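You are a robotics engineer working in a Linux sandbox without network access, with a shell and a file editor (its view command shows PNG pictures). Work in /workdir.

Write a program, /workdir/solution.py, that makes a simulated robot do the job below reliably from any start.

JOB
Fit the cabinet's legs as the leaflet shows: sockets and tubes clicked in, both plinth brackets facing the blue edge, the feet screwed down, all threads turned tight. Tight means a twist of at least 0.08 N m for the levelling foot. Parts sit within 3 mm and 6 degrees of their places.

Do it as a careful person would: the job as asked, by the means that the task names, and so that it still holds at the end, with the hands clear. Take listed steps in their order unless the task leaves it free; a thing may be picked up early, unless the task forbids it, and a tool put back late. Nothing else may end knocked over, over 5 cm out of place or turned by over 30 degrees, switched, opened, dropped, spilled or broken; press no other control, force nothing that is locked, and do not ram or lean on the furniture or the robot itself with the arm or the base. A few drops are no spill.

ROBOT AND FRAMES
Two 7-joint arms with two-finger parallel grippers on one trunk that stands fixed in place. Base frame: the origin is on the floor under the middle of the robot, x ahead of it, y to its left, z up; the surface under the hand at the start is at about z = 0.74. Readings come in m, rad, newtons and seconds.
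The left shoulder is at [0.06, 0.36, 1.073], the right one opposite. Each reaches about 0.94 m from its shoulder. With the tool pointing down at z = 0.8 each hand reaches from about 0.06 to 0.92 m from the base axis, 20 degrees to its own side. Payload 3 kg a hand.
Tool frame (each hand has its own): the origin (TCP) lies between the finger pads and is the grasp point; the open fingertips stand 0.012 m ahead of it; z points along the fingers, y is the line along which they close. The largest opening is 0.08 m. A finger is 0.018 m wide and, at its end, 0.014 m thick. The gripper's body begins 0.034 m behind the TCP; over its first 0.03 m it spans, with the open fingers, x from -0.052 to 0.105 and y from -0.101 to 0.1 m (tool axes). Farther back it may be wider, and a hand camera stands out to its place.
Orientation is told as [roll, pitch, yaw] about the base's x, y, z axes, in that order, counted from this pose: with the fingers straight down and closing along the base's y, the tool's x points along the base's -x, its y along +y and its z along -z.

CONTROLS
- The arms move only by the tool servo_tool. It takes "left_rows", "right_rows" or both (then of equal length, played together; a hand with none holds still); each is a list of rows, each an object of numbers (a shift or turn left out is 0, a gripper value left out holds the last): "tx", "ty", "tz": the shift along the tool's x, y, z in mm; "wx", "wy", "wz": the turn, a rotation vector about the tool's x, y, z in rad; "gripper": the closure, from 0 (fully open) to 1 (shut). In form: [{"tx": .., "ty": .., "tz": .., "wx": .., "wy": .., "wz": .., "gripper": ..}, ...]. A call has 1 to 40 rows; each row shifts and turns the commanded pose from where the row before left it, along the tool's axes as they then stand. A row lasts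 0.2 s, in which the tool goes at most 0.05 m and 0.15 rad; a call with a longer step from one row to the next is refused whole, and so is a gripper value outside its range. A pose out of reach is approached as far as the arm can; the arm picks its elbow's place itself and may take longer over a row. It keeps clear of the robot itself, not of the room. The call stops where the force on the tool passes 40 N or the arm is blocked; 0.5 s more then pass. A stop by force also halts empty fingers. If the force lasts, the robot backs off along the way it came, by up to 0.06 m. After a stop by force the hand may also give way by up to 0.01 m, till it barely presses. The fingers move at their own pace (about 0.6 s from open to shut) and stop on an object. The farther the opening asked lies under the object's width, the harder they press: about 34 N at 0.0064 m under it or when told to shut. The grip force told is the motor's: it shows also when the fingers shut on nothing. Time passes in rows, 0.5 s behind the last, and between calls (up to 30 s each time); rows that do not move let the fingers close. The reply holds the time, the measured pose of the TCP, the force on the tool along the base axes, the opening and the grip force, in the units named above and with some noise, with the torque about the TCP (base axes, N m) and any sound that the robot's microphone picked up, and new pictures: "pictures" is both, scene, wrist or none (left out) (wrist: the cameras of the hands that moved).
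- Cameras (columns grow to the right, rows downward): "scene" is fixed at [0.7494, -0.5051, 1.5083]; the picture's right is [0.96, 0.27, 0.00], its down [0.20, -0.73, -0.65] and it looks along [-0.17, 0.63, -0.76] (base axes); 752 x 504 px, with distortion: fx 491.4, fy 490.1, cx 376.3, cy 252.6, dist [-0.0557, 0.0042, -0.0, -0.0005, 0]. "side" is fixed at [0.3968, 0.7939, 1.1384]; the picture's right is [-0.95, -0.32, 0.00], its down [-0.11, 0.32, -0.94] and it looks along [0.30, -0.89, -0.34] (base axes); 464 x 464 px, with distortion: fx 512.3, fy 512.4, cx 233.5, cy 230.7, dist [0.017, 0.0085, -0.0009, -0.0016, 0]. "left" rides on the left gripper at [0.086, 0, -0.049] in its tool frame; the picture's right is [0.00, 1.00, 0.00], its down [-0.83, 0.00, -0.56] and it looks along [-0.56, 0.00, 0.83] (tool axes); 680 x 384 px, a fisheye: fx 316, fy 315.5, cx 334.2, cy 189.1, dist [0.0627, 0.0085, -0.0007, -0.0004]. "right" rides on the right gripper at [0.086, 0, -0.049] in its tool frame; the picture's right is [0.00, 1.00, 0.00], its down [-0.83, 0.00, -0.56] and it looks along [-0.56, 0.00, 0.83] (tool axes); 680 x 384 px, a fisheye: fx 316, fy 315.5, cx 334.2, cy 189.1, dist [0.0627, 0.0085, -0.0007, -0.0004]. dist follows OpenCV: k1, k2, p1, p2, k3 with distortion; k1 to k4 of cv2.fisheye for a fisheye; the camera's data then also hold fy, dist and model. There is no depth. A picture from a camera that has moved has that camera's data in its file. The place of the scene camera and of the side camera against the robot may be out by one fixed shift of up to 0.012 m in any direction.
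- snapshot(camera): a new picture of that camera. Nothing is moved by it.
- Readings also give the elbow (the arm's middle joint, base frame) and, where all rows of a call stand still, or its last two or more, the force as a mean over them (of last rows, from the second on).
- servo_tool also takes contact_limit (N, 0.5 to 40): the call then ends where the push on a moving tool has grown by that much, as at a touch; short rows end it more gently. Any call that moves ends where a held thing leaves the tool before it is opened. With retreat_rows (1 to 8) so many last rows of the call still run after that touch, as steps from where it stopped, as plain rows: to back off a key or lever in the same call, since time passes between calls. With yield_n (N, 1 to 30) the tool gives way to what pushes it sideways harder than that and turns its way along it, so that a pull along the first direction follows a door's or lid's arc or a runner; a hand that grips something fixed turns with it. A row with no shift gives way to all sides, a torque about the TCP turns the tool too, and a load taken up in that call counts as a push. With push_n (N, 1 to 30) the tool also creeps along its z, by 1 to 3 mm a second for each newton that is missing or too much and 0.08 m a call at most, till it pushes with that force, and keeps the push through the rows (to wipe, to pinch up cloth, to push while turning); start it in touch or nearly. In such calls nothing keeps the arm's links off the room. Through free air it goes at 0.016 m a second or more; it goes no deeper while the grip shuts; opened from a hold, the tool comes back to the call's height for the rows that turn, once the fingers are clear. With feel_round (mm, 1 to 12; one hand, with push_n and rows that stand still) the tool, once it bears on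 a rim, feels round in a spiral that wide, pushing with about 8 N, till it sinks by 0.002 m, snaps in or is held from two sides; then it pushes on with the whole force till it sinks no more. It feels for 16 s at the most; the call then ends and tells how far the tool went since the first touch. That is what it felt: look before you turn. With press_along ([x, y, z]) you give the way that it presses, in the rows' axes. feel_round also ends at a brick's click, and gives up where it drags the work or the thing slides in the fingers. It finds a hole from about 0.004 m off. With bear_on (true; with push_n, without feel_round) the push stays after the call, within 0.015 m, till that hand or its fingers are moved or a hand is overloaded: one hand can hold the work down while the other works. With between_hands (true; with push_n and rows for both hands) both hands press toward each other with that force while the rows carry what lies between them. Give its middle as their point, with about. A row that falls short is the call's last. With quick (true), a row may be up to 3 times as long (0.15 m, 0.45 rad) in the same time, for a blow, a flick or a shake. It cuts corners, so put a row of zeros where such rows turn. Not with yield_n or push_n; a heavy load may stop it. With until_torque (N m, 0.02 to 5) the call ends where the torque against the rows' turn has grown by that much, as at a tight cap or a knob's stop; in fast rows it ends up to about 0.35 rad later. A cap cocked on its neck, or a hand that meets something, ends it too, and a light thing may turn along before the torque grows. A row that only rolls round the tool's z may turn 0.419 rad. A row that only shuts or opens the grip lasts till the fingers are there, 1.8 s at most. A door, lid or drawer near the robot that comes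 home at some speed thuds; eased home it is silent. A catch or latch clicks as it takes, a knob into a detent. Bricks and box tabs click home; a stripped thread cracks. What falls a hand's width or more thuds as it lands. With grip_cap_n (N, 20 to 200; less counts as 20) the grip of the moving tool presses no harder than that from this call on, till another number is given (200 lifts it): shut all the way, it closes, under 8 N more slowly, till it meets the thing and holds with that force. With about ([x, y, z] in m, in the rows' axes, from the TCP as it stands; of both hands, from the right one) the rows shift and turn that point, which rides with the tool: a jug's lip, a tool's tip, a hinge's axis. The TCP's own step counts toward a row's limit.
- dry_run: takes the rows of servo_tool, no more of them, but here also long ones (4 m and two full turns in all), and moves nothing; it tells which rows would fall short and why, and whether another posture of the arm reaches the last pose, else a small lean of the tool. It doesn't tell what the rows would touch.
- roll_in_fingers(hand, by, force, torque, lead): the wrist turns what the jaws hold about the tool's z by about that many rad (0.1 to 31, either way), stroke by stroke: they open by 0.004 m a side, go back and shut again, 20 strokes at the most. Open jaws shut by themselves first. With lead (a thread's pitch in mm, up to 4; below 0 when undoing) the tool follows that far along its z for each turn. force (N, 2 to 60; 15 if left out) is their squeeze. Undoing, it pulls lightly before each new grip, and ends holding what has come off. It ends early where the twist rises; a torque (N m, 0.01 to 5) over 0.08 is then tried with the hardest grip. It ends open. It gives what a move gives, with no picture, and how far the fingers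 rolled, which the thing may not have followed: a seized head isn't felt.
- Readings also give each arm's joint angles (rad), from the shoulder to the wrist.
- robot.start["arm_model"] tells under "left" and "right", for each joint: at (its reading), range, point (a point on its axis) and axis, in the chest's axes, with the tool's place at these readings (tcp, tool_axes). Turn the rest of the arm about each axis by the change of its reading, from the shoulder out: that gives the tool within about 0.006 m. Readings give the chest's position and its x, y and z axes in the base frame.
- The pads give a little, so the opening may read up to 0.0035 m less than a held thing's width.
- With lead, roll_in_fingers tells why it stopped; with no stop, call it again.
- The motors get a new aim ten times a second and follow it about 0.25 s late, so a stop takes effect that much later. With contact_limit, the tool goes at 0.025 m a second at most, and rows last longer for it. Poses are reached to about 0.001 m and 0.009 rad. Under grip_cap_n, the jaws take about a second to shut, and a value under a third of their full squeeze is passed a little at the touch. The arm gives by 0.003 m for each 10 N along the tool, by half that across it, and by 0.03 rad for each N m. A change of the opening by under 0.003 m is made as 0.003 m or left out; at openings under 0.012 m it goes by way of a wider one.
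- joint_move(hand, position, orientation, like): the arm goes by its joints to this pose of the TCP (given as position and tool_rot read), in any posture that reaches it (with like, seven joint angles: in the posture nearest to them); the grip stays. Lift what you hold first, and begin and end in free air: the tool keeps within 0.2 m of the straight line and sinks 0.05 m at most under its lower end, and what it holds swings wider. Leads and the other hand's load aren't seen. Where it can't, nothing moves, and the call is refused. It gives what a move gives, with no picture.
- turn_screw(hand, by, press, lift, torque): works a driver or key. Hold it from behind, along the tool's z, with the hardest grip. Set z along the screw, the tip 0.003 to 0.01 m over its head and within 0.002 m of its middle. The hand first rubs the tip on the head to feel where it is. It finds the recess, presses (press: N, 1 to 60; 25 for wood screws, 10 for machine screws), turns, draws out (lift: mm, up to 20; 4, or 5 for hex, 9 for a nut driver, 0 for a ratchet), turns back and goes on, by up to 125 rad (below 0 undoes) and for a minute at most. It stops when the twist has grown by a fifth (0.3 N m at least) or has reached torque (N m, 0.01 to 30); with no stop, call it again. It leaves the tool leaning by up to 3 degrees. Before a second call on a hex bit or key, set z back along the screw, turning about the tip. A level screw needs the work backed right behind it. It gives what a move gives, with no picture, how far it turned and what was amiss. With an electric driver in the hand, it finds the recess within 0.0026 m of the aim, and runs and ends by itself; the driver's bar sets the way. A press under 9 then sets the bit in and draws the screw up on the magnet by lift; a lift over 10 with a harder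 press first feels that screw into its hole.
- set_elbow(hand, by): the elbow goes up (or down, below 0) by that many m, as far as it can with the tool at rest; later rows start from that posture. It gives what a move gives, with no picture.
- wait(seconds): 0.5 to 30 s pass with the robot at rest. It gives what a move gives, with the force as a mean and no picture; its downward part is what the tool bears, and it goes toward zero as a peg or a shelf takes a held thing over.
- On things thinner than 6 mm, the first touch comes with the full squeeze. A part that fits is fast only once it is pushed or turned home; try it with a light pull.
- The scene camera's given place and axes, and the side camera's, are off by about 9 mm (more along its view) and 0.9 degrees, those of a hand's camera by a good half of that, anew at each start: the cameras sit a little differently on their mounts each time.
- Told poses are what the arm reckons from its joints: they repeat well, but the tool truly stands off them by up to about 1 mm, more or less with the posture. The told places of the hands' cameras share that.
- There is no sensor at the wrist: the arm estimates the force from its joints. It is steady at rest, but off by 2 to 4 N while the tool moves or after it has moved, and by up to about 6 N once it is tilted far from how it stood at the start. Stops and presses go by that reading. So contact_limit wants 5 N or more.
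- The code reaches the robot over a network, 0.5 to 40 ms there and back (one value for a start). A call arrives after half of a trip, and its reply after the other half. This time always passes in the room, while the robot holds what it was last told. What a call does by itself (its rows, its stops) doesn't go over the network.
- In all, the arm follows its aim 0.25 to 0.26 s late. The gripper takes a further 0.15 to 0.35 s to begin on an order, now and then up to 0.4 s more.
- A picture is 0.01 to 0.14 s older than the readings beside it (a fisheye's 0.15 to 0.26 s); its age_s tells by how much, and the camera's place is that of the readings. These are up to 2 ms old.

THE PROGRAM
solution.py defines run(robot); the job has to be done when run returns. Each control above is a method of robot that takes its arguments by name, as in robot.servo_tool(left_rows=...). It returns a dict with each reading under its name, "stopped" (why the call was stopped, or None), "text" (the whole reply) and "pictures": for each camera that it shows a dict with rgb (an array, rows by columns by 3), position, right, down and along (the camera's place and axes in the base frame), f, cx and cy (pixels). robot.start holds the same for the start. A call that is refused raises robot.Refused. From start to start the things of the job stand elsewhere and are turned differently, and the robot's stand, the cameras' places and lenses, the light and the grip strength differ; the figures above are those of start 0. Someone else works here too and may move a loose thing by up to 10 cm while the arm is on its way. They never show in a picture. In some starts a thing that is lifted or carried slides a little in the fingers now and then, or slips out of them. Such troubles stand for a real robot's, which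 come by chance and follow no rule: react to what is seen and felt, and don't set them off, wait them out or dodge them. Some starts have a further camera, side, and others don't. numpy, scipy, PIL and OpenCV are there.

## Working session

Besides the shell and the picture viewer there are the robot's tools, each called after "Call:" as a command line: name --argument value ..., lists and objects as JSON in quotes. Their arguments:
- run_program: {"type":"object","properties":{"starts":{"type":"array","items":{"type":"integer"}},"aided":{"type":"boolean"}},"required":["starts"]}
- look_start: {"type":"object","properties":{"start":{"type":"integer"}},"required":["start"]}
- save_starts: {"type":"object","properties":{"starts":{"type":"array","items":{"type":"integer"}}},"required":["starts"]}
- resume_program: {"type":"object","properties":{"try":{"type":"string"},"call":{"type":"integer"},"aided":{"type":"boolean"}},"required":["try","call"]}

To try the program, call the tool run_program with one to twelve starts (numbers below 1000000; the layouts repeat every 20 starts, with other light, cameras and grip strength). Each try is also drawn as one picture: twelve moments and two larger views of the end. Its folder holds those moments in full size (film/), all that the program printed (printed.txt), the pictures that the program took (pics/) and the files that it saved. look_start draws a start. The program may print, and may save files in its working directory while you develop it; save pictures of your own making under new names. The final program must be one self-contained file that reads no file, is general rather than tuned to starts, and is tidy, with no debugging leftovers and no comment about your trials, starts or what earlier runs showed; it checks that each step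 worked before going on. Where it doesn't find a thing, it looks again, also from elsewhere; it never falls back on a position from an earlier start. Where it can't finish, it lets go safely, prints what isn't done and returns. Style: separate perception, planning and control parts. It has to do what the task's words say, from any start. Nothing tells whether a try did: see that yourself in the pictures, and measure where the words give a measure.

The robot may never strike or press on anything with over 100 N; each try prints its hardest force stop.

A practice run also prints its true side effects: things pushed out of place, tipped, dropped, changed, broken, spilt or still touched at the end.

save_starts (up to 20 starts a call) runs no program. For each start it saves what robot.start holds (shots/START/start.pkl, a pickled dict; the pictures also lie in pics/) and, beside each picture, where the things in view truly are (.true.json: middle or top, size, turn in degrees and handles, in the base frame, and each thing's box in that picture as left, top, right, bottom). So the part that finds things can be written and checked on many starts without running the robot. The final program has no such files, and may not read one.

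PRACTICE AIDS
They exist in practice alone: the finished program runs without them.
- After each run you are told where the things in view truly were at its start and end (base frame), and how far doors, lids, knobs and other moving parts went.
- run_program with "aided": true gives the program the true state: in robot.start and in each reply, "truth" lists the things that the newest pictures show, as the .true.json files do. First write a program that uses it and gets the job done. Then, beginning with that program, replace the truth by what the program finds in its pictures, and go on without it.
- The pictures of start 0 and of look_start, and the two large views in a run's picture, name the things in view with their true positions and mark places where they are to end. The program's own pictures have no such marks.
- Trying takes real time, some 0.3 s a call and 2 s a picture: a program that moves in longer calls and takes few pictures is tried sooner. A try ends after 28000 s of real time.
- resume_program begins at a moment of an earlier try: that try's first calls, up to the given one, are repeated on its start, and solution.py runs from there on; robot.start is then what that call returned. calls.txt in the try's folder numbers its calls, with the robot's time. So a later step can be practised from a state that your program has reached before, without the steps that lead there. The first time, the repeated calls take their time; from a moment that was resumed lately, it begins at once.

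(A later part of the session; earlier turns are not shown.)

View /workdir/dev/a.png

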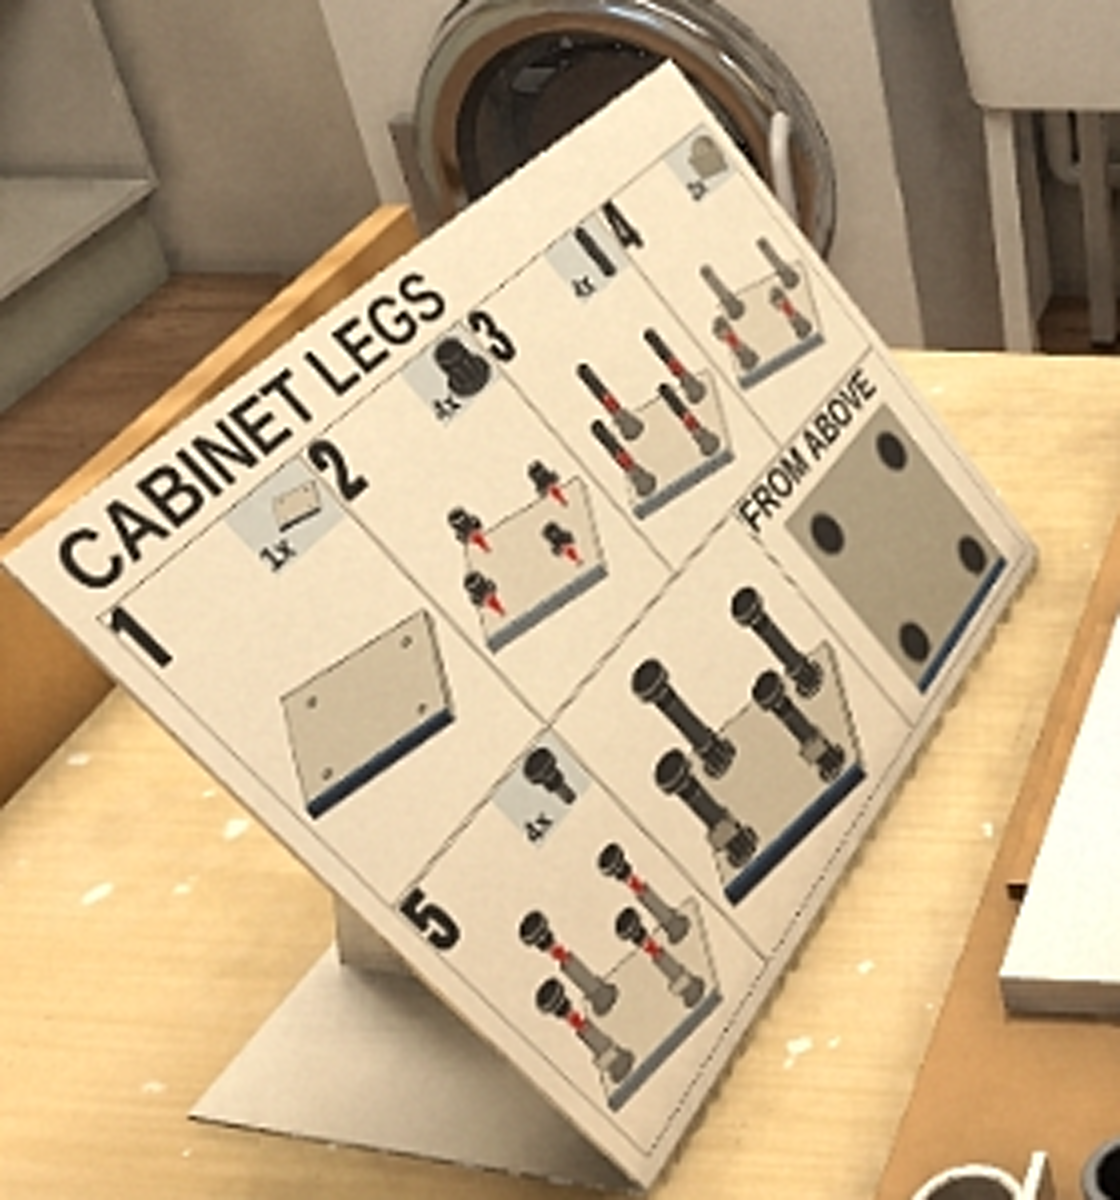

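```bash
cd /workdir; cat > dev/base.py <<'E'
import numpy as np, cv2, pickle
from scipy.spatial.transform import Rotation as Rot
R0=np.diag([-1.,1.,-1.])
def tool_R(rpy): return Rot.from_euler('xyz',rpy).as_matrix()@R0
class Arm:
    def __init__(s,robot,side):
        s.robot=robot; s.side=side; s.take(robot.start)
    def take(s,r):
        s.r=r
        k=s.side
        if k+'_position' in r:
            s.p=np.array(r[k+'_position']); s.rpy=np.array(r[k+'_tool_rot']); s.R=tool_R(s.rpy)
            s.F=np.array(r[k+'_wrist_force']); s.M=np.array(r[k+'_moment']); s.gap=r[k+'_finger_gap']; s.gf=r[k+'_finger_force']; s.q=r.get(k+'_joint angles')
        return r
    def rows(s,p,rpy=None,step=0.04,ang=0.14,grip=None,p0=None,Ra=None):
        p0=s.p if p0 is None else p0; Ra=s.R if Ra is None else Ra
        Rb=Ra if rpy is None else tool_R(rpy)
        d=np.array(p)-p0; w=Rot.from_matrix(Ra.T@Rb).as_rotvec()
        n=int(max(1,np.ceil(np.linalg.norm(d)/step),np.ceil(np.linalg.norm(w)/ang)))
        out=[];R=Ra
        for i in range(n):
            t=R.T@d/n*1000
            row=dict(tx=t[0],ty=t[1],tz=t[2],wx=w[0]/n,wy=w[1]/n,wz=w[2]/n)
            row={k:float(v) for k,v in row.items()}
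            if grip is not None: row['gripper']=grip
            out.append(row); R=R@Rot.from_rotvec(w/n).as_matrix()
        return out
    def servo(s,rows,tag='',**kw):
        r=s.take(s.robot.servo_tool(**{s.side+'_rows':rows},**kw)); s.log(tag); return r
    def log(s,tag):
        r=s.r
        extra=[l for l in r['text'].split('\n') if not l.startswith(('left_','right_','chest','t:'))]
        print(f"{tag:10s} {s.side[0]} t={r.get('t')} p={np.round(s.p*1000,1)} rpy={s.rpy} F={s.F} M={s.M} gap={s.gap} gf={s.gf} stop={r.get('stopped')}",extra)
    def move(s,p,rpy=None,step=0.04,grip=None,tag='move',**kw):
        return s.servo(s.rows(p,rpy,step=step,grip=grip),tag=tag,**kw)
E
cat dev/base.py > solution.py; cat >> solution.py <<'E'
def run(robot):
    L=Arm(robot,'left');R=Arm(robot,'right')
    L.move([0.55,0.36,1.05],[0,0,0])
    R.move([0.74,0.05,1.02],[0,-0.3,0],pictures='wrist')
    print(R.r['text']); print(R.r.keys())
    R.move([0.82,0.10,0.97],[0,-0.3,0],pictures='wrist')
    R.move([0.82,-0.03,0.97],[0,-0.3,0],pictures='wrist')
    R.move([0.80,0.05,0.90],[0,-0.3,0],pictures='wrist')
    R.move([0.72,-0.05,0.95],[0,0,0])
    R.move([0.72,-0.208,0.93],[0,0,0],pictures='wrist')
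    R.move([0.80,-0.208,0.92],[0,0,0],pictures='wrist')
    R.move([0.60,-0.208,0.92],[0,0,0],pictures='wrist')
    R.move([0.52,-0.208,0.90],[0,0,0],pictures='wrist')
    R.move([0.50,-0.208,0.86],[0,-0.5,0],pictures='wrist')
    L.move([0.60,0.308,0.90],[0,0,0],pictures='wrist')
    L.move([0.54,0.263,0.85],[0,0,0],pictures='wrist')
    L.move([0.50,0.263,0.85],[0,-0.5,0],pictures='wrist')
    L.move([0.58,0.15,0.92],[0,0,0],pictures='wrist')
    L.move([0.58,0.15,0.82],[0,0,0],pictures='wrist')
    L.move([0.58,0.15,0.95],[0,0,0])
    r=robot.snapshot(camera='left'); print(r.keys(), r['text'])
E
```

```text
(no output)
```

Call:
run_program --starts '[0]' --aided true

```text
start 0: the program ran to its end; ended at 28 s after 18 calls; force stops 0; side effects: none; picture: runs/002_start0/film.png
truly, at the start (base frame, m): plinth bracket middle [0.788, 0.308, 0.77], turned -90.0 degrees; plinth bracket middle [0.788, -0.208, 0.77], turned -90.0 degrees; leg socket middle [0.54, 0.263, 0.783], turned -90.0 degrees; leg socket middle [0.63, 0.263, 0.783], turned -90.0 degrees; leg socket middle [0.54, 0.353, 0.783], turned -90.0 degrees; leg socket middle [0.63, 0.353, 0.783], turned -90.0 degrees; leg tube middle [0.715, 0.263, 0.808], turned -90.0 degrees; leg tube middle [0.715, 0.353, 0.808], turned -90.0 degrees; leg tube middle [0.715, -0.163, 0.808], turned -90.0 degrees; leg tube middle [0.715, -0.253, 0.808], turned -90.0 degrees; levelling foot middle [0.54, -0.163, 0.796], turned -90.0 degrees; levelling foot middle [0.63, -0.163, 0.796], turned -90.0 degrees; levelling foot middle [0.54, -0.253, 0.796], turned -90.0 degrees; levelling foot middle [0.63, -0.253, 0.796], turned -90.0 degrees; cabinet floor panel middle [0.665, 0.05, 0.767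], turned -90.0 degrees; cabinet legs board middle [0.66, 0.05, 0.76], turned -90.0 degrees
truly, at the end (base frame, m): plinth bracket middle [0.788, 0.308, 0.77], turned -90.0 degrees; plinth bracket middle [0.788, -0.208, 0.77], turned -90.0 degrees; leg socket middle [0.54, 0.263, 0.783], turned -90.0 degrees; leg socket middle [0.63, 0.263, 0.783], turned -90.0 degrees; leg socket middle [0.54, 0.353, 0.783], turned -90.0 degrees; leg socket middle [0.63, 0.353, 0.783], turned -90.0 degrees; leg tube middle [0.715, 0.263, 0.808], turned -90.0 degrees; leg tube middle [0.715, 0.353, 0.808], turned -90.0 degrees; leg tube middle [0.715, -0.163, 0.808], turned -90.0 degrees; leg tube middle [0.715, -0.253, 0.808], turned -90.0 degrees; levelling foot middle [0.54, -0.163, 0.796], turned -90.0 degrees; levelling foot middle [0.63, -0.163, 0.796], turned -90.0 degrees; levelling foot middle [0.54, -0.253, 0.796], turned -90.0 degrees; levelling foot middle [0.63, -0.253, 0.796], turned -90.0 degrees; cabinet floor panel middle [0.665, 0.05, 0.767], turned -90.0 degrees; cabinet legs board middle [0.66, 0.05, 0.76], turned -90.0 degrees
r t=9.0 p=[720.2 -50.1 949.4] rpy=[0.005 0.002 0.002] F=[ 0.  -0.2 -0.5] M=[0.06 0.   0.09] gap=0.0799 gf=0.1 stop=None ["right joints allow a turn about the tool's z of: [1.745, -4.363]"]
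move       r t=10.5 p=[ 720.5 -208.8  931.1] rpy=[-0.002 -0.002 -0.005] F=[ 0.4 -1.2 -0.7] M=[0.24 0.2  0.1 ] gap=0.0799 gf=0.0 stop=None ["right joints allow a turn about the tool's z of: [1.92, -4.363]"]
move       r t=12.4 p=[ 799.9 -207.5  919.7] rpy=[-0.002 -0.002  0.005] F=[0.1 0.3 1.8] M=[-0.02  0.16 -0.02] gap=0.0799 gf=0.0 stop=None ["right joints allow a turn about the tool's z of: [2.094, -4.189]"]
move       r t=14.0 p=[ 599.7 -208.2  920.6] rpy=[0.004 0.004 0.005] F=[ 0.5 -0.5 -0.1] M=[ 0.14 -0.02  0.13] gap=0.0799 gf=0.2 stop=None ["right joints allow a turn about the tool's z of: [1.745, -4.538]"]
move       r t=15.1 p=[ 519.7 -207.1  900. ] rpy=[-0.005 -0.003 -0.004] F=[ 2.1 -0.1  1. ] M=[0.08 0.25 0.09] gap=0.0799 gf=0.1 stop=None ["right joints allow a turn about the tool's z of: [1.745, -4.014]"]
move       r t=16.9 p=[ 500.7 -208.1  860.7] rpy=[ 0.005 -0.499 -0.005] F=[-1.  -0.5 -0.2] M=[-0.03  0.02  0.1 ] gap=0.0799 gf=0.0 stop=None ["right joints allow a turn about the tool's z of: [0.0, -6.283]"]
move       l t=19.1 p=[600.7 307.8 900.2] rpy=[0. 0. 0.] F=[-1.2  0.5 -0.4] M=[ 0.02 -0.28 -0.29] gap=0.0799 gf=0.0 stop=None ["left joints allow a turn about the tool's z of: [4.363, -2.094]"]
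move       l t=21.0 p=[539.6 263.8 850.3] rpy=[0. 0. 0.] F=[1.2 1.1 0.1] M=[-0.12  0.05 -0.06] gap=0.0799 gf=0.0 stop=None ["left joints allow a turn about the tool's z of: [4.538, -2.618]"]
move       l t=22.6 p=[500.1 262.2 850.5] rpy=[ 0.001 -0.503  0.002] F=[-0.5 -1.   2.5] M=[ 0.01 -0.08  0.1 ] gap=0.0799 gf=0.0 stop=None ["left joints allow a turn about the tool's z of: [5.061, -2.793]"]
move       l t=25.1 p=[580.5 149.3 919. ] rpy=[ 0.     0.    -0.002] F=[-0.5 -0.5  1.2] M=[ 0.   -0.14 -0.15] gap=0.0799 gf=0.1 stop=None ["left joints allow a turn about the tool's z of: [4.189, -1.745]"]
move       l t=26.3 p=[579.5 150.3 820.4] rpy=[ 0.     0.    -0.002] F=[-1.3 -0.5  1.2] M=[-0.02 -0.18 -0.17] gap=0.0799 gf=0.0 stop=None ["left joints allow a turn about the tool's z of: [4.712, -2.269]"]
move       l t=27.8 p=[579.9 149.9 949.5] rpy=[ 0.    -0.002  0.005] F=[-0.3  1.2 -0.3] M=[-0.22 -0.15 -0.15] gap=0.0799 gf=0.0 stop=None ["left joints allow a turn about the tool's z of: [4.014, -1.745]"]
dict_keys(['stopped', 'text', 'taken', 'truth', 'pictures']) taken
```

```bash
cd /workdir; ls -R runs/002_start0 | head -80; head -60 runs/002_start0/printed.txt; cat runs/002_start0/calls.txt | cut -c1-300
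```

```text
runs/002_start0:
calls.txt
film
film.png
pics
printed.txt
solution.py

runs/002_start0/film:
00_0s.png
01_0s.png
02_6s.png
03_6s.png
04_12s.png
05_12s.png
06_19s.png
07_19s.png
08_25s.png
09_25s.png
10_28s.png
11_28s.png

runs/002_start0/pics:
000_left.json
000_left.png
000_right.json
000_right.png
000_scene.json
000_scene.png
000_side.json
000_side.png
002_right.json
002_right.png
003_right.json
003_right.png
004_right.json
004_right.png
006_right.json
006_right.png
008_right.json
008_right.png
009_right.json
009_right.png
011_right.json
011_right.png
012_right.json
012_right.png
013_right.json
013_right.png
014_left.json
014_left.png
016_left.json
016_left.png
017_left.json
017_left.png
018_left.json
018_left.png
020_left.json
020_left.png
022_left.json
022_left.png
move       l t=1.4 p=[ 549.9  360.6 1049.3] rpy=[-0.002  0.002 -0.002] F=[-0.7  0.4  0.6] M=[-0.09 -0.12 -0.21] gap=0.0799 gf=0.0 stop=None ["left joints allow a turn about the tool's z of: [3.665, -2.094]"]
move       r t=3.3 p=[ 739.8   48.9 1019.4] rpy=[-0.007 -0.295  0.002] F=[-1.2 -0.1 -1.5] M=[-0.18 -0.21 -0.1 ] gap=0.0799 gf=0.1 stop=None ["right joints allow a turn about the tool's z of: [1.571, -4.538]"]
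t: 3.3
left_position: [0.5497, 0.3598, 1.0495]
left_tool_rot: [0.0, 0.0, 0.0]
left_wrist_force: [-0.2, -1.9, 0.7]
left_moment: [0.07, -0.01, -0.34]
left_finger_gap: 0.0799
left_finger_force: 0.0
left_joint angles: [0.019, -0.147, -0.019, 2.297, -0.003, 0.991, 0.002]
left_elbow: [0.0951, 0.3611, 1.3981]
right_position: [0.7398, 0.0489, 1.0194]
right_tool_rot: [-0.007, -0.295, 0.002]
right_wrist_force: [-1.2, -0.1, -1.5]
right_moment: [-0.18, -0.21, -0.1]
right_finger_gap: 0.0799
right_finger_force: 0.1
right_joint angles: [0.518, 0.719, 0.079, 1.215, -0.26, 0.977, 0.691]
right_elbow: [0.2909, -0.2212, 1.257]
right joints allow a turn about the tool's z of: [1.571, -4.538]
chest position: [-0.0002, -0.0003, 1.0729]
chest axes: [[1.0, 0.0, 0.0001], [0.0, 1.0, 0.0002], [-0.0001, -0.0002, 1.0]]
dict_keys(['stopped', 'text', 't', 'left_position', 'left_tool_rot', 'left_wrist_force', 'left_moment', 'left_finger_gap', 'left_finger_force', 'left_joint angles', 'left_elbow', 'right_position', 'right_tool_rot', 'right_wrist_force', 'right_moment', 'right_finger_gap', 'right_finger_force', 'right_joint angles', 'right_elbow', "right joints allow a turn about the tool's z of", 'chest position', 'chest axes', 'truth', 'pictures'])
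move       r t=4.5 p=[787.9  80.6 989.6] rpy=[ 0.011 -0.303 -0.002] F=[ 0.1 -1.9  2.5] M=[0.29 0.07 0.15] gap=0.0799 gf=0.0 stop=None ['right hand out of reach, approached as far as the arm can: row 2 (row 2: the arm is stretched; short by 0.007 m and 0.0 rad)', "right joints allow a turn about the tool's z of: [1.396, -4.363]"]
move       r t=6.5 p=[819.4 -28.2 970.6] rpy=[ 0.011 -0.305 -0.002] F=[-0.7  0.5  1.5] M=[ 0.   -0.14  0.03] gap=0.0799 gf=0.0 stop=None ["right joints allow a turn about the tool's z of: [1.745, -4.363]"]
move       r t=7.6 p=[800.1  48.8 899.5] rpy=[-0.01  -0.3    0.001] F=[-0.7 -1.   1.1] M=[ 0.03 -0.12 -0.06] gap=0.0799 gf=0.1 stop=None ["right joints allow a turn about the tool's z of: [1.571, -4.363]"]
move       r t=9.0 p=[720.2 -50.1 949.4] rpy=[0.005 0.002 0.002] F=[ 0.  -0.2 -0.5] M=[0.06 0.   0.09] gap=0.0799 gf=0.1 stop=None ["right joints allow a turn about the tool's z of: [1.745, -4.363]"]
move       r t=10.5 p=[ 720.5 -208.8  931.1] rpy=[-0.002 -0.002 -0.005] F=[ 0.4 -1.2 -0.7] M=[0.24 0.2  0.1 ] gap=0.0799 gf=0.0 stop=None ["right joints allow a turn about the tool's z of: [1.92, -4.363]"]
move       r t=12.4 p=[ 799.9 -207.5  919.7] rpy=[-0.002 -0.002  0.005] F=[0.1 0.3 1.8] M=[-0.02  0.16 -0.02] gap=0.0799 gf=0.0 stop=None ["right joints allow a turn about the tool's z of: [2.094, -4.189]"]
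move       r t=14.0 p=[ 599.7 -208.2  920.6] rpy=[0.004 0.004 0.005] F=[ 0.5 -0.5 -0.1] M=[ 0.14 -0.02  0.13] gap=0.0799 gf=0.2 stop=None ["right joints allow a turn about the tool's z of: [1.745, -4.538]"]
move       r t=15.1 p=[ 519.7 -207.1  900. ] rpy=[-0.005 -0.003 -0.004] F=[ 2.1 -0.1  1. ] M=[0.08 0.25 0.09] gap=0.0799 gf=0.1 stop=None ["right joints allow a turn about the tool's z of: [1.745, -4.014]"]
move       r t=16.9 p=[ 500.7 -208.1  860.7] rpy=[ 0.005 -0.499 -0.005] F=[-1.  -0.5 -0.2] M=[-0.03  0.02  0.1 ] gap=0.0799 gf=0.0 stop=None ["right joints allow a turn about the tool's z of: [0.0, -6.283]"]
move       l t=19.1 p=[600.7 307.8 900.2] rpy=[0. 0. 0.] F=[-1.2  0.5 -0.4] M=[ 0.02 -0.28 -0.29] gap=0.0799 gf=0.0 stop=None ["left joints allow a turn about the tool's z of: [4.363, -2.094]"]
move       l t=21.0 p=[539.6 263.8 850.3] rpy=[0. 0. 0.] F=[1.2 1.1 0.1] M=[-0.12  0.05 -0.06] gap=0.0799 gf=0.0 stop=None ["left joints allow a turn about the tool's z of: [4.538, -2.618]"]
move       l t=22.6 p=[500.1 262.2 850.5] rpy=[ 0.001 -0.503  0.002] F=[-0.5 -1.   2.5] M=[ 0.01 -0.08  0.1 ] gap=0.0799 gf=0.0 stop=None ["left joints allow a turn about the tool's z of: [5.061, -2.793]"]
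move       l t=25.1 p=[580.5 149.3 919. ] rpy=[ 0.     0.    -0.002] F=[-0.5 -0.5  1.2] M=[ 0.   -0.14 -0.15] gap=0.0799 gf=0.1 stop=None ["left joints allow a turn about the tool's z of: [4.189, -1.745]"]
move       l t=26.3 p=[579.5 150.3 820.4] rpy=[ 0.     0.    -0.002] F=[-1.3 -0.5  1.2] M=[-0.02 -0.18 -0.17] gap=0.0799 gf=0.0 stop=None ["left joints allow a turn about the tool's z of: [4.712, -2.269]"]
move       l t=27.8 p=[579.9 149.9 949.5] rpy=[ 0.    -0.002  0.005] F=[-0.3  1.2 -0.3] M=[-0.22 -0.15 -0.15] gap=0.0799 gf=0.0 stop=None ["left joints allow a turn about the tool's z of: [4.014, -1.745]"]
dict_keys(['stopped', 'text', 'taken', 'truth', 'pictures']) taken
1 1.4 s servo_tool
2 3.3 s servo_tool
3 4.5 s servo_tool
4 6.5 s servo_tool
5 7.6 s servo_tool
6 9.0 s servo_tool
7 10.5 s servo_tool
8 12.4 s servo_tool
9 14.0 s servo_tool
10 15.1 s servo_tool
11 16.9 s servo_tool
12 19.1 s servo_tool
13 21.0 s servo_tool
14 22.6 s servo_tool
15 25.1 s servo_tool
16 26.3 s servo_tool
17 27.8 s servo_tool
18 27.8 s snapshot
```

```bash
cd /workdir; cat > dev/mont.py <<'E'
import sys,cv2,numpy as np,os
# mont.py out cols scale files...
out,cols,sc=sys.argv[1],int(sys.argv[2]),float(sys.argv[3])
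ims=[]
for f in sys.argv[4:]:
    crop=None
    if ':' in f: f,c=f.split(':'); crop=[int(v) for v in c.split(',')]
    im=cv2.imread(f)
    if crop: im=im[crop[1]:crop[3],crop[0]:crop[2]]
    if os.environ.get('G'): im=(255*(im/255.)**float(os.environ['G'])).astype(np.uint8)
    im=cv2.resize(im,None,fx=sc,fy=sc,interpolation=cv2.INTER_CUBIC if sc>=1 else cv2.INTER_AREA)
    cv2.putText(im,os.path.basename(f)[:-4],(3,15),0,0.5,(0,255,255),1); ims.append(im)
H=max(i.shape[0] for i in ims);W=max(i.shape[1] for i in ims)
ims=[np.pad(i,((0,H-i.shape[0]),(0,W-i.shape[1]),(0,0))) for i in ims]
while len(ims)%cols: ims.append(np.zeros_like(ims[0]))
cv2.imwrite(out,np.vstack([np.hstack(ims[r:r+cols]) for r in range(0,len(ims),cols)]))
E
cd runs/002_start0/pics; python3 -c "
import cv2
im=cv2.imread('004_right.png');im2=cv2.imread('003_right.png')
import numpy as np
cv2.imwrite('/workdir/dev/a.png',cv2.resize(np.vstack([im[::-1,::-1],im2[::-1,::-1]]),None,fx=2.2,fy=2.2,interpolation=cv2.INTER_CUBIC))"
G=0.7 python3 /workdir/dev/mont.py /workdir/dev/b.png 2 1.4 008_right.png 009_right.png 011_right.png 012_right.png 013_right.png 014_left.png 016_left.png 017_left.png
```

```text
(no output)
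```

View /workdir/dev/a.png

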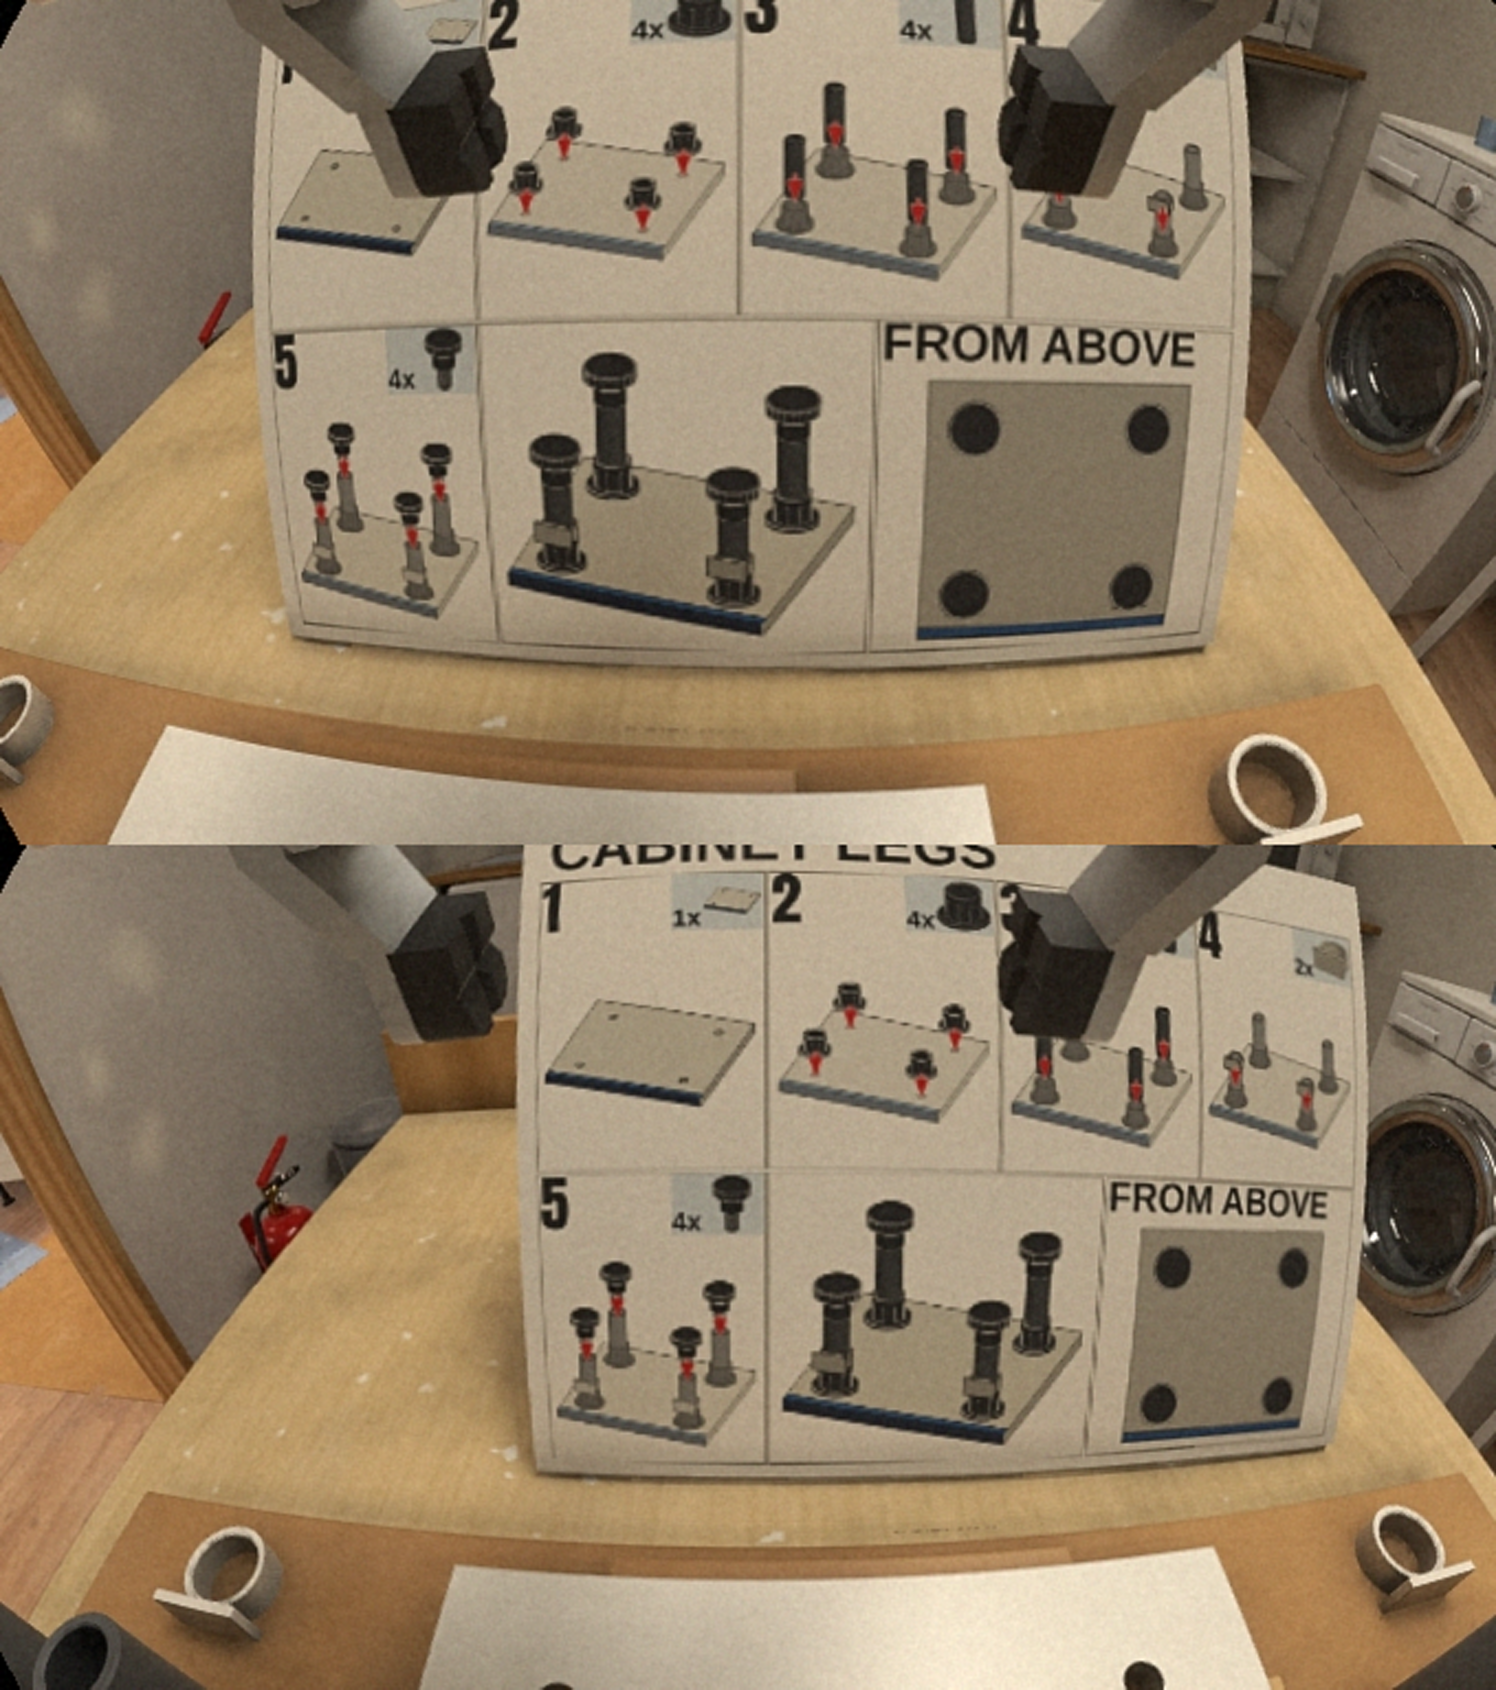

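View /workdir/dev/b.png

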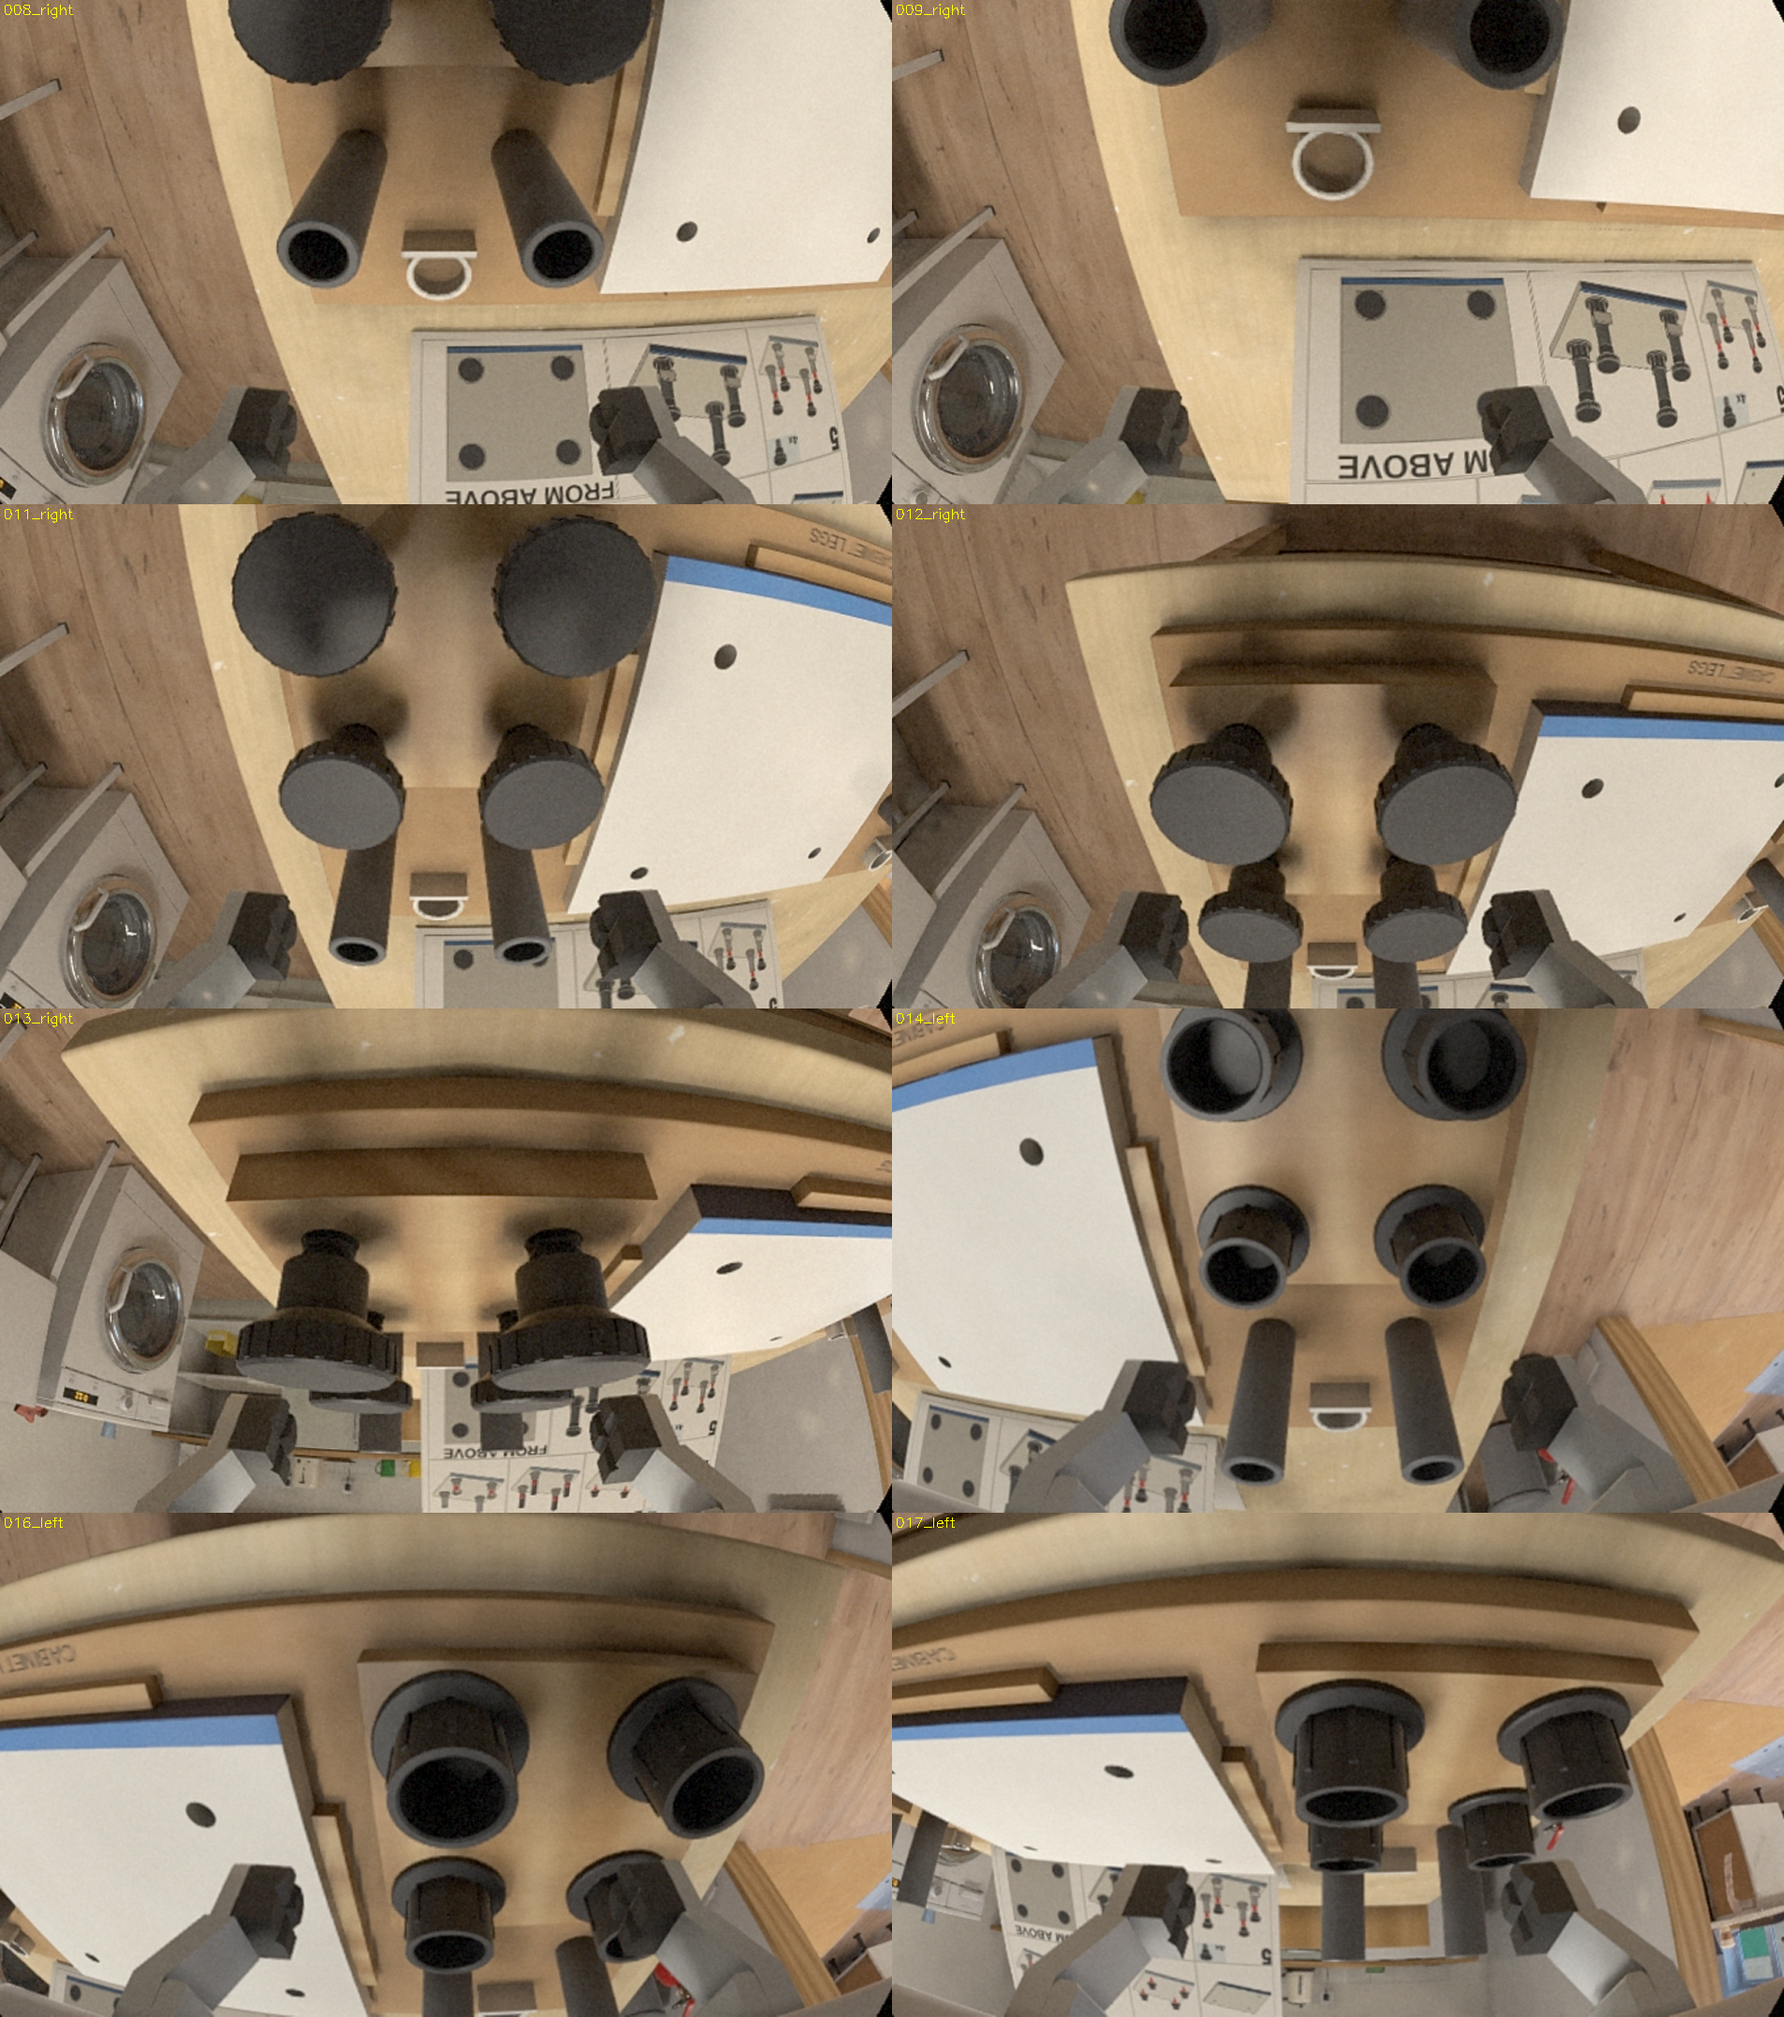

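```bash
cd /workdir; cat > dev/cam.py <<'E'
import numpy as np, cv2, json
from scipy.spatial.transform import Rotation as Rot
class View:
    def __init__(s,d,rgb=None):
        s.rgb=d['rgb'] if rgb is None else rgb
        s.c=np.array(d['position'],float)
        M=np.array([d['right'],d['down'],d['along']],float).T
        u,_,vt=np.linalg.svd(M); s.R=u@vt
        s.f=np.array([d['f'],d.get('fy',d['f'])]); s.pp=np.array([d['cx'],d['cy']]); s.k=np.array(d['dist']); s.fish=d['model']=='fisheye'
    def project(s,P,corr=None):
        R,c=s.R,s.c
        if corr is not None:
            c=c+R@corr[:3]; R=R@Rot.from_rotvec(corr[3:6]).as_matrix()
        Q=(P-c)@R
        if s.fish:
            r=np.hypot(Q[...,0],Q[...,1])+1e-12; th=np.arctan2(r,Q[...,2]); t2=th*th; k=s.k
            td=th*(1+t2*(k[0]+t2*(k[1]+t2*(k[2]+t2*k[3]))))
            return Q[...,:2]*(td/r)[...,None]*s.f+s.pp
        x=Q[...,0]/Q[...,2];y=Q[...,1]/Q[...,2];r2=x*x+y*y;k=s.k
        g=1+r2*(k[0]+r2*(k[1]+r2*k[4]))
        return np.stack([x*g+2*k[2]*x*y+k[3]*(r2+2*x*x),y*g+k[2]*(r2+2*y*y)+2*k[3]*x*y],-1)*s.f+s.pp
    def sample(s,P,corr=None):
        uv=s.project(P,corr).astype(np.float32)
        return cv2.remap(s.rgb,uv[...,0],uv[...,1],cv2.INTER_CUBIC)
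    def ortho(s,c,half,res,corr=None):
        g=np.arange(-half,half+res/2,res)
        X,Y=np.meshgrid(c[0]+g,c[1]+g,indexing='ij')
        return s.sample(np.stack([X,Y,np.full_like(X,c[2])],-1),corr)
def load(f):
    f=f[:-4] if f.endswith('.png') else f
    return View(json.load(open(f+'.json')),cv2.imread(f+'.png')[:,:,::-1].copy())
def show(ims,cols,out='/workdir/dev/a.png',g=0.7):
    H=max(i.shape[0] for i in ims);W=max(i.shape[1] for i in ims)
    ims=[np.pad(i,((0,H-i.shape[0]),(0,W-i.shape[1]),(0,0))) for i in ims]
    while len(ims)%cols: ims.append(np.zeros_like(ims[0]))
    im=np.vstack([np.hstack(ims[r:r+cols]) for r in range(0,len(ims),cols)])
    cv2.imwrite(out,(255*(im[:,:,::-1]/255.)**g).astype(np.uint8))
E
cat > dev/t1.py <<'E'
import sys; sys.path.insert(0,'/workdir/dev')
from cam import *
P='/workdir/runs/002_start0/pics/'
def o(f,c,half=0.04,res=0.0002):
    im=load(P+f).ortho(np.array(c),half,res).copy()
    n=im.shape[0]
    for k in range(0,n,50):
        cv2.line(im,(k,0),(k,6),(0,255,0));cv2.line(im,(0,k),(6,k),(0,255,0))
    cv2.drawMarker(im,(n//2,n//2),(255,0,0))
    return im
show([o('008_right',[.715,-.163,.858]),o('009_right',[.788,-.208,.782]),o('011_right',[.54,-.163,.834]),o('014_left',[.63,.263,.807]),o('016_left',[.54,.263,.807]),o('016_left',[.54,.263,.777]),o('020_left',[.57,.16,.776]),o('018_left',[.57,.16,.776])],4)
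E
python3 dev/t1.py
```

```text
(no output)
```

View /workdir/dev/a.png

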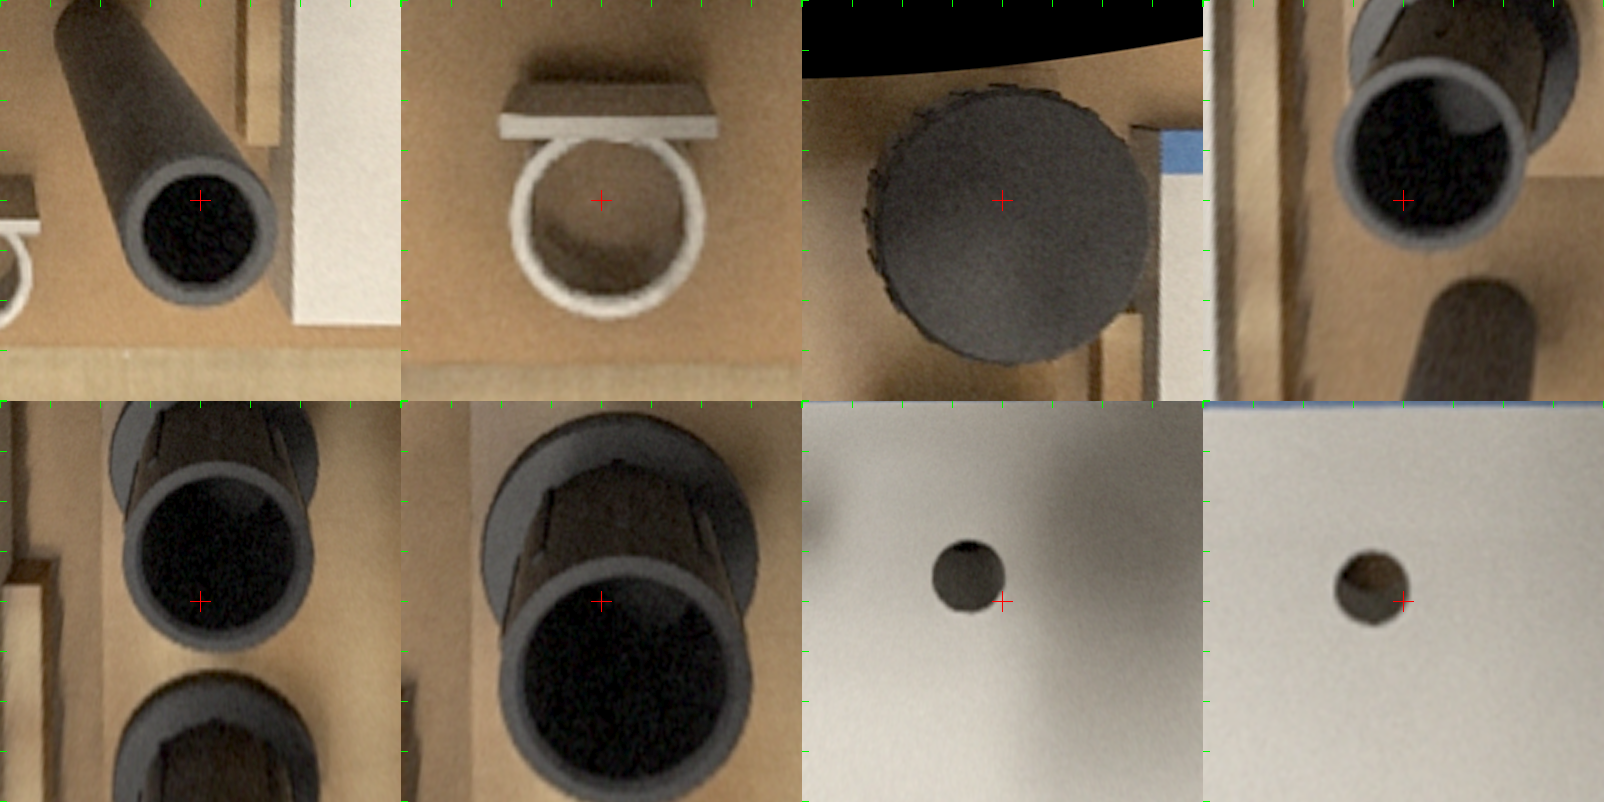

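```bash
cd /workdir; cat dev/base.py > solution.py; cat >> solution.py <<'E'
def run(robot):
    L=Arm(robot,'left');R=Arm(robot,'right')
    for A,B,s in ((L,R,1),(R,L,-1)):
        B.move([0.45,-s*0.45,1.08],[0,0,0])
        y=0.05
        A.move([0.66,y+s*0.05,1.02],[0,0,0],pictures='wrist')
        A.move([0.64,y+s*0.20,1.0],[0,0,0],pictures='wrist')
        A.move([0.64,y+s*0.16,0.93],[0,0,s*1.3],pictures='wrist')
        A.move([0.62,y+s*0.12,0.93],[0,0,0])
        A.move([0.62,y+s*0.12,0.93],[0,0,-s*1.3],pictures='wrist')
        A.move([0.66,y+s*0.10,0.93],[0,0.5,0],pictures='wrist')
        A.move([0.58,y+s*0.15,0.93],[0,-0.3,0],pictures='wrist')
        A.move([0.62,y+s*0.10,0.93],[0.45,0,0],pictures='wrist')
        A.move([0.62,y+s*0.16,0.93],[-0.45,0,0],pictures='wrist')
        A.move([0.62,y+s*0.258,0.90],[0,0,0],pictures='wrist')
        A.move([0.74,y+s*0.258,0.91],[0,0,0],pictures='wrist')
        A.move([0.80,y+s*0.258,0.90],[0,0,0],pictures='wrist')
        A.move([0.60,y+s*0.258,1.0],[0,0,0])
E
```

```text
(no output)
```

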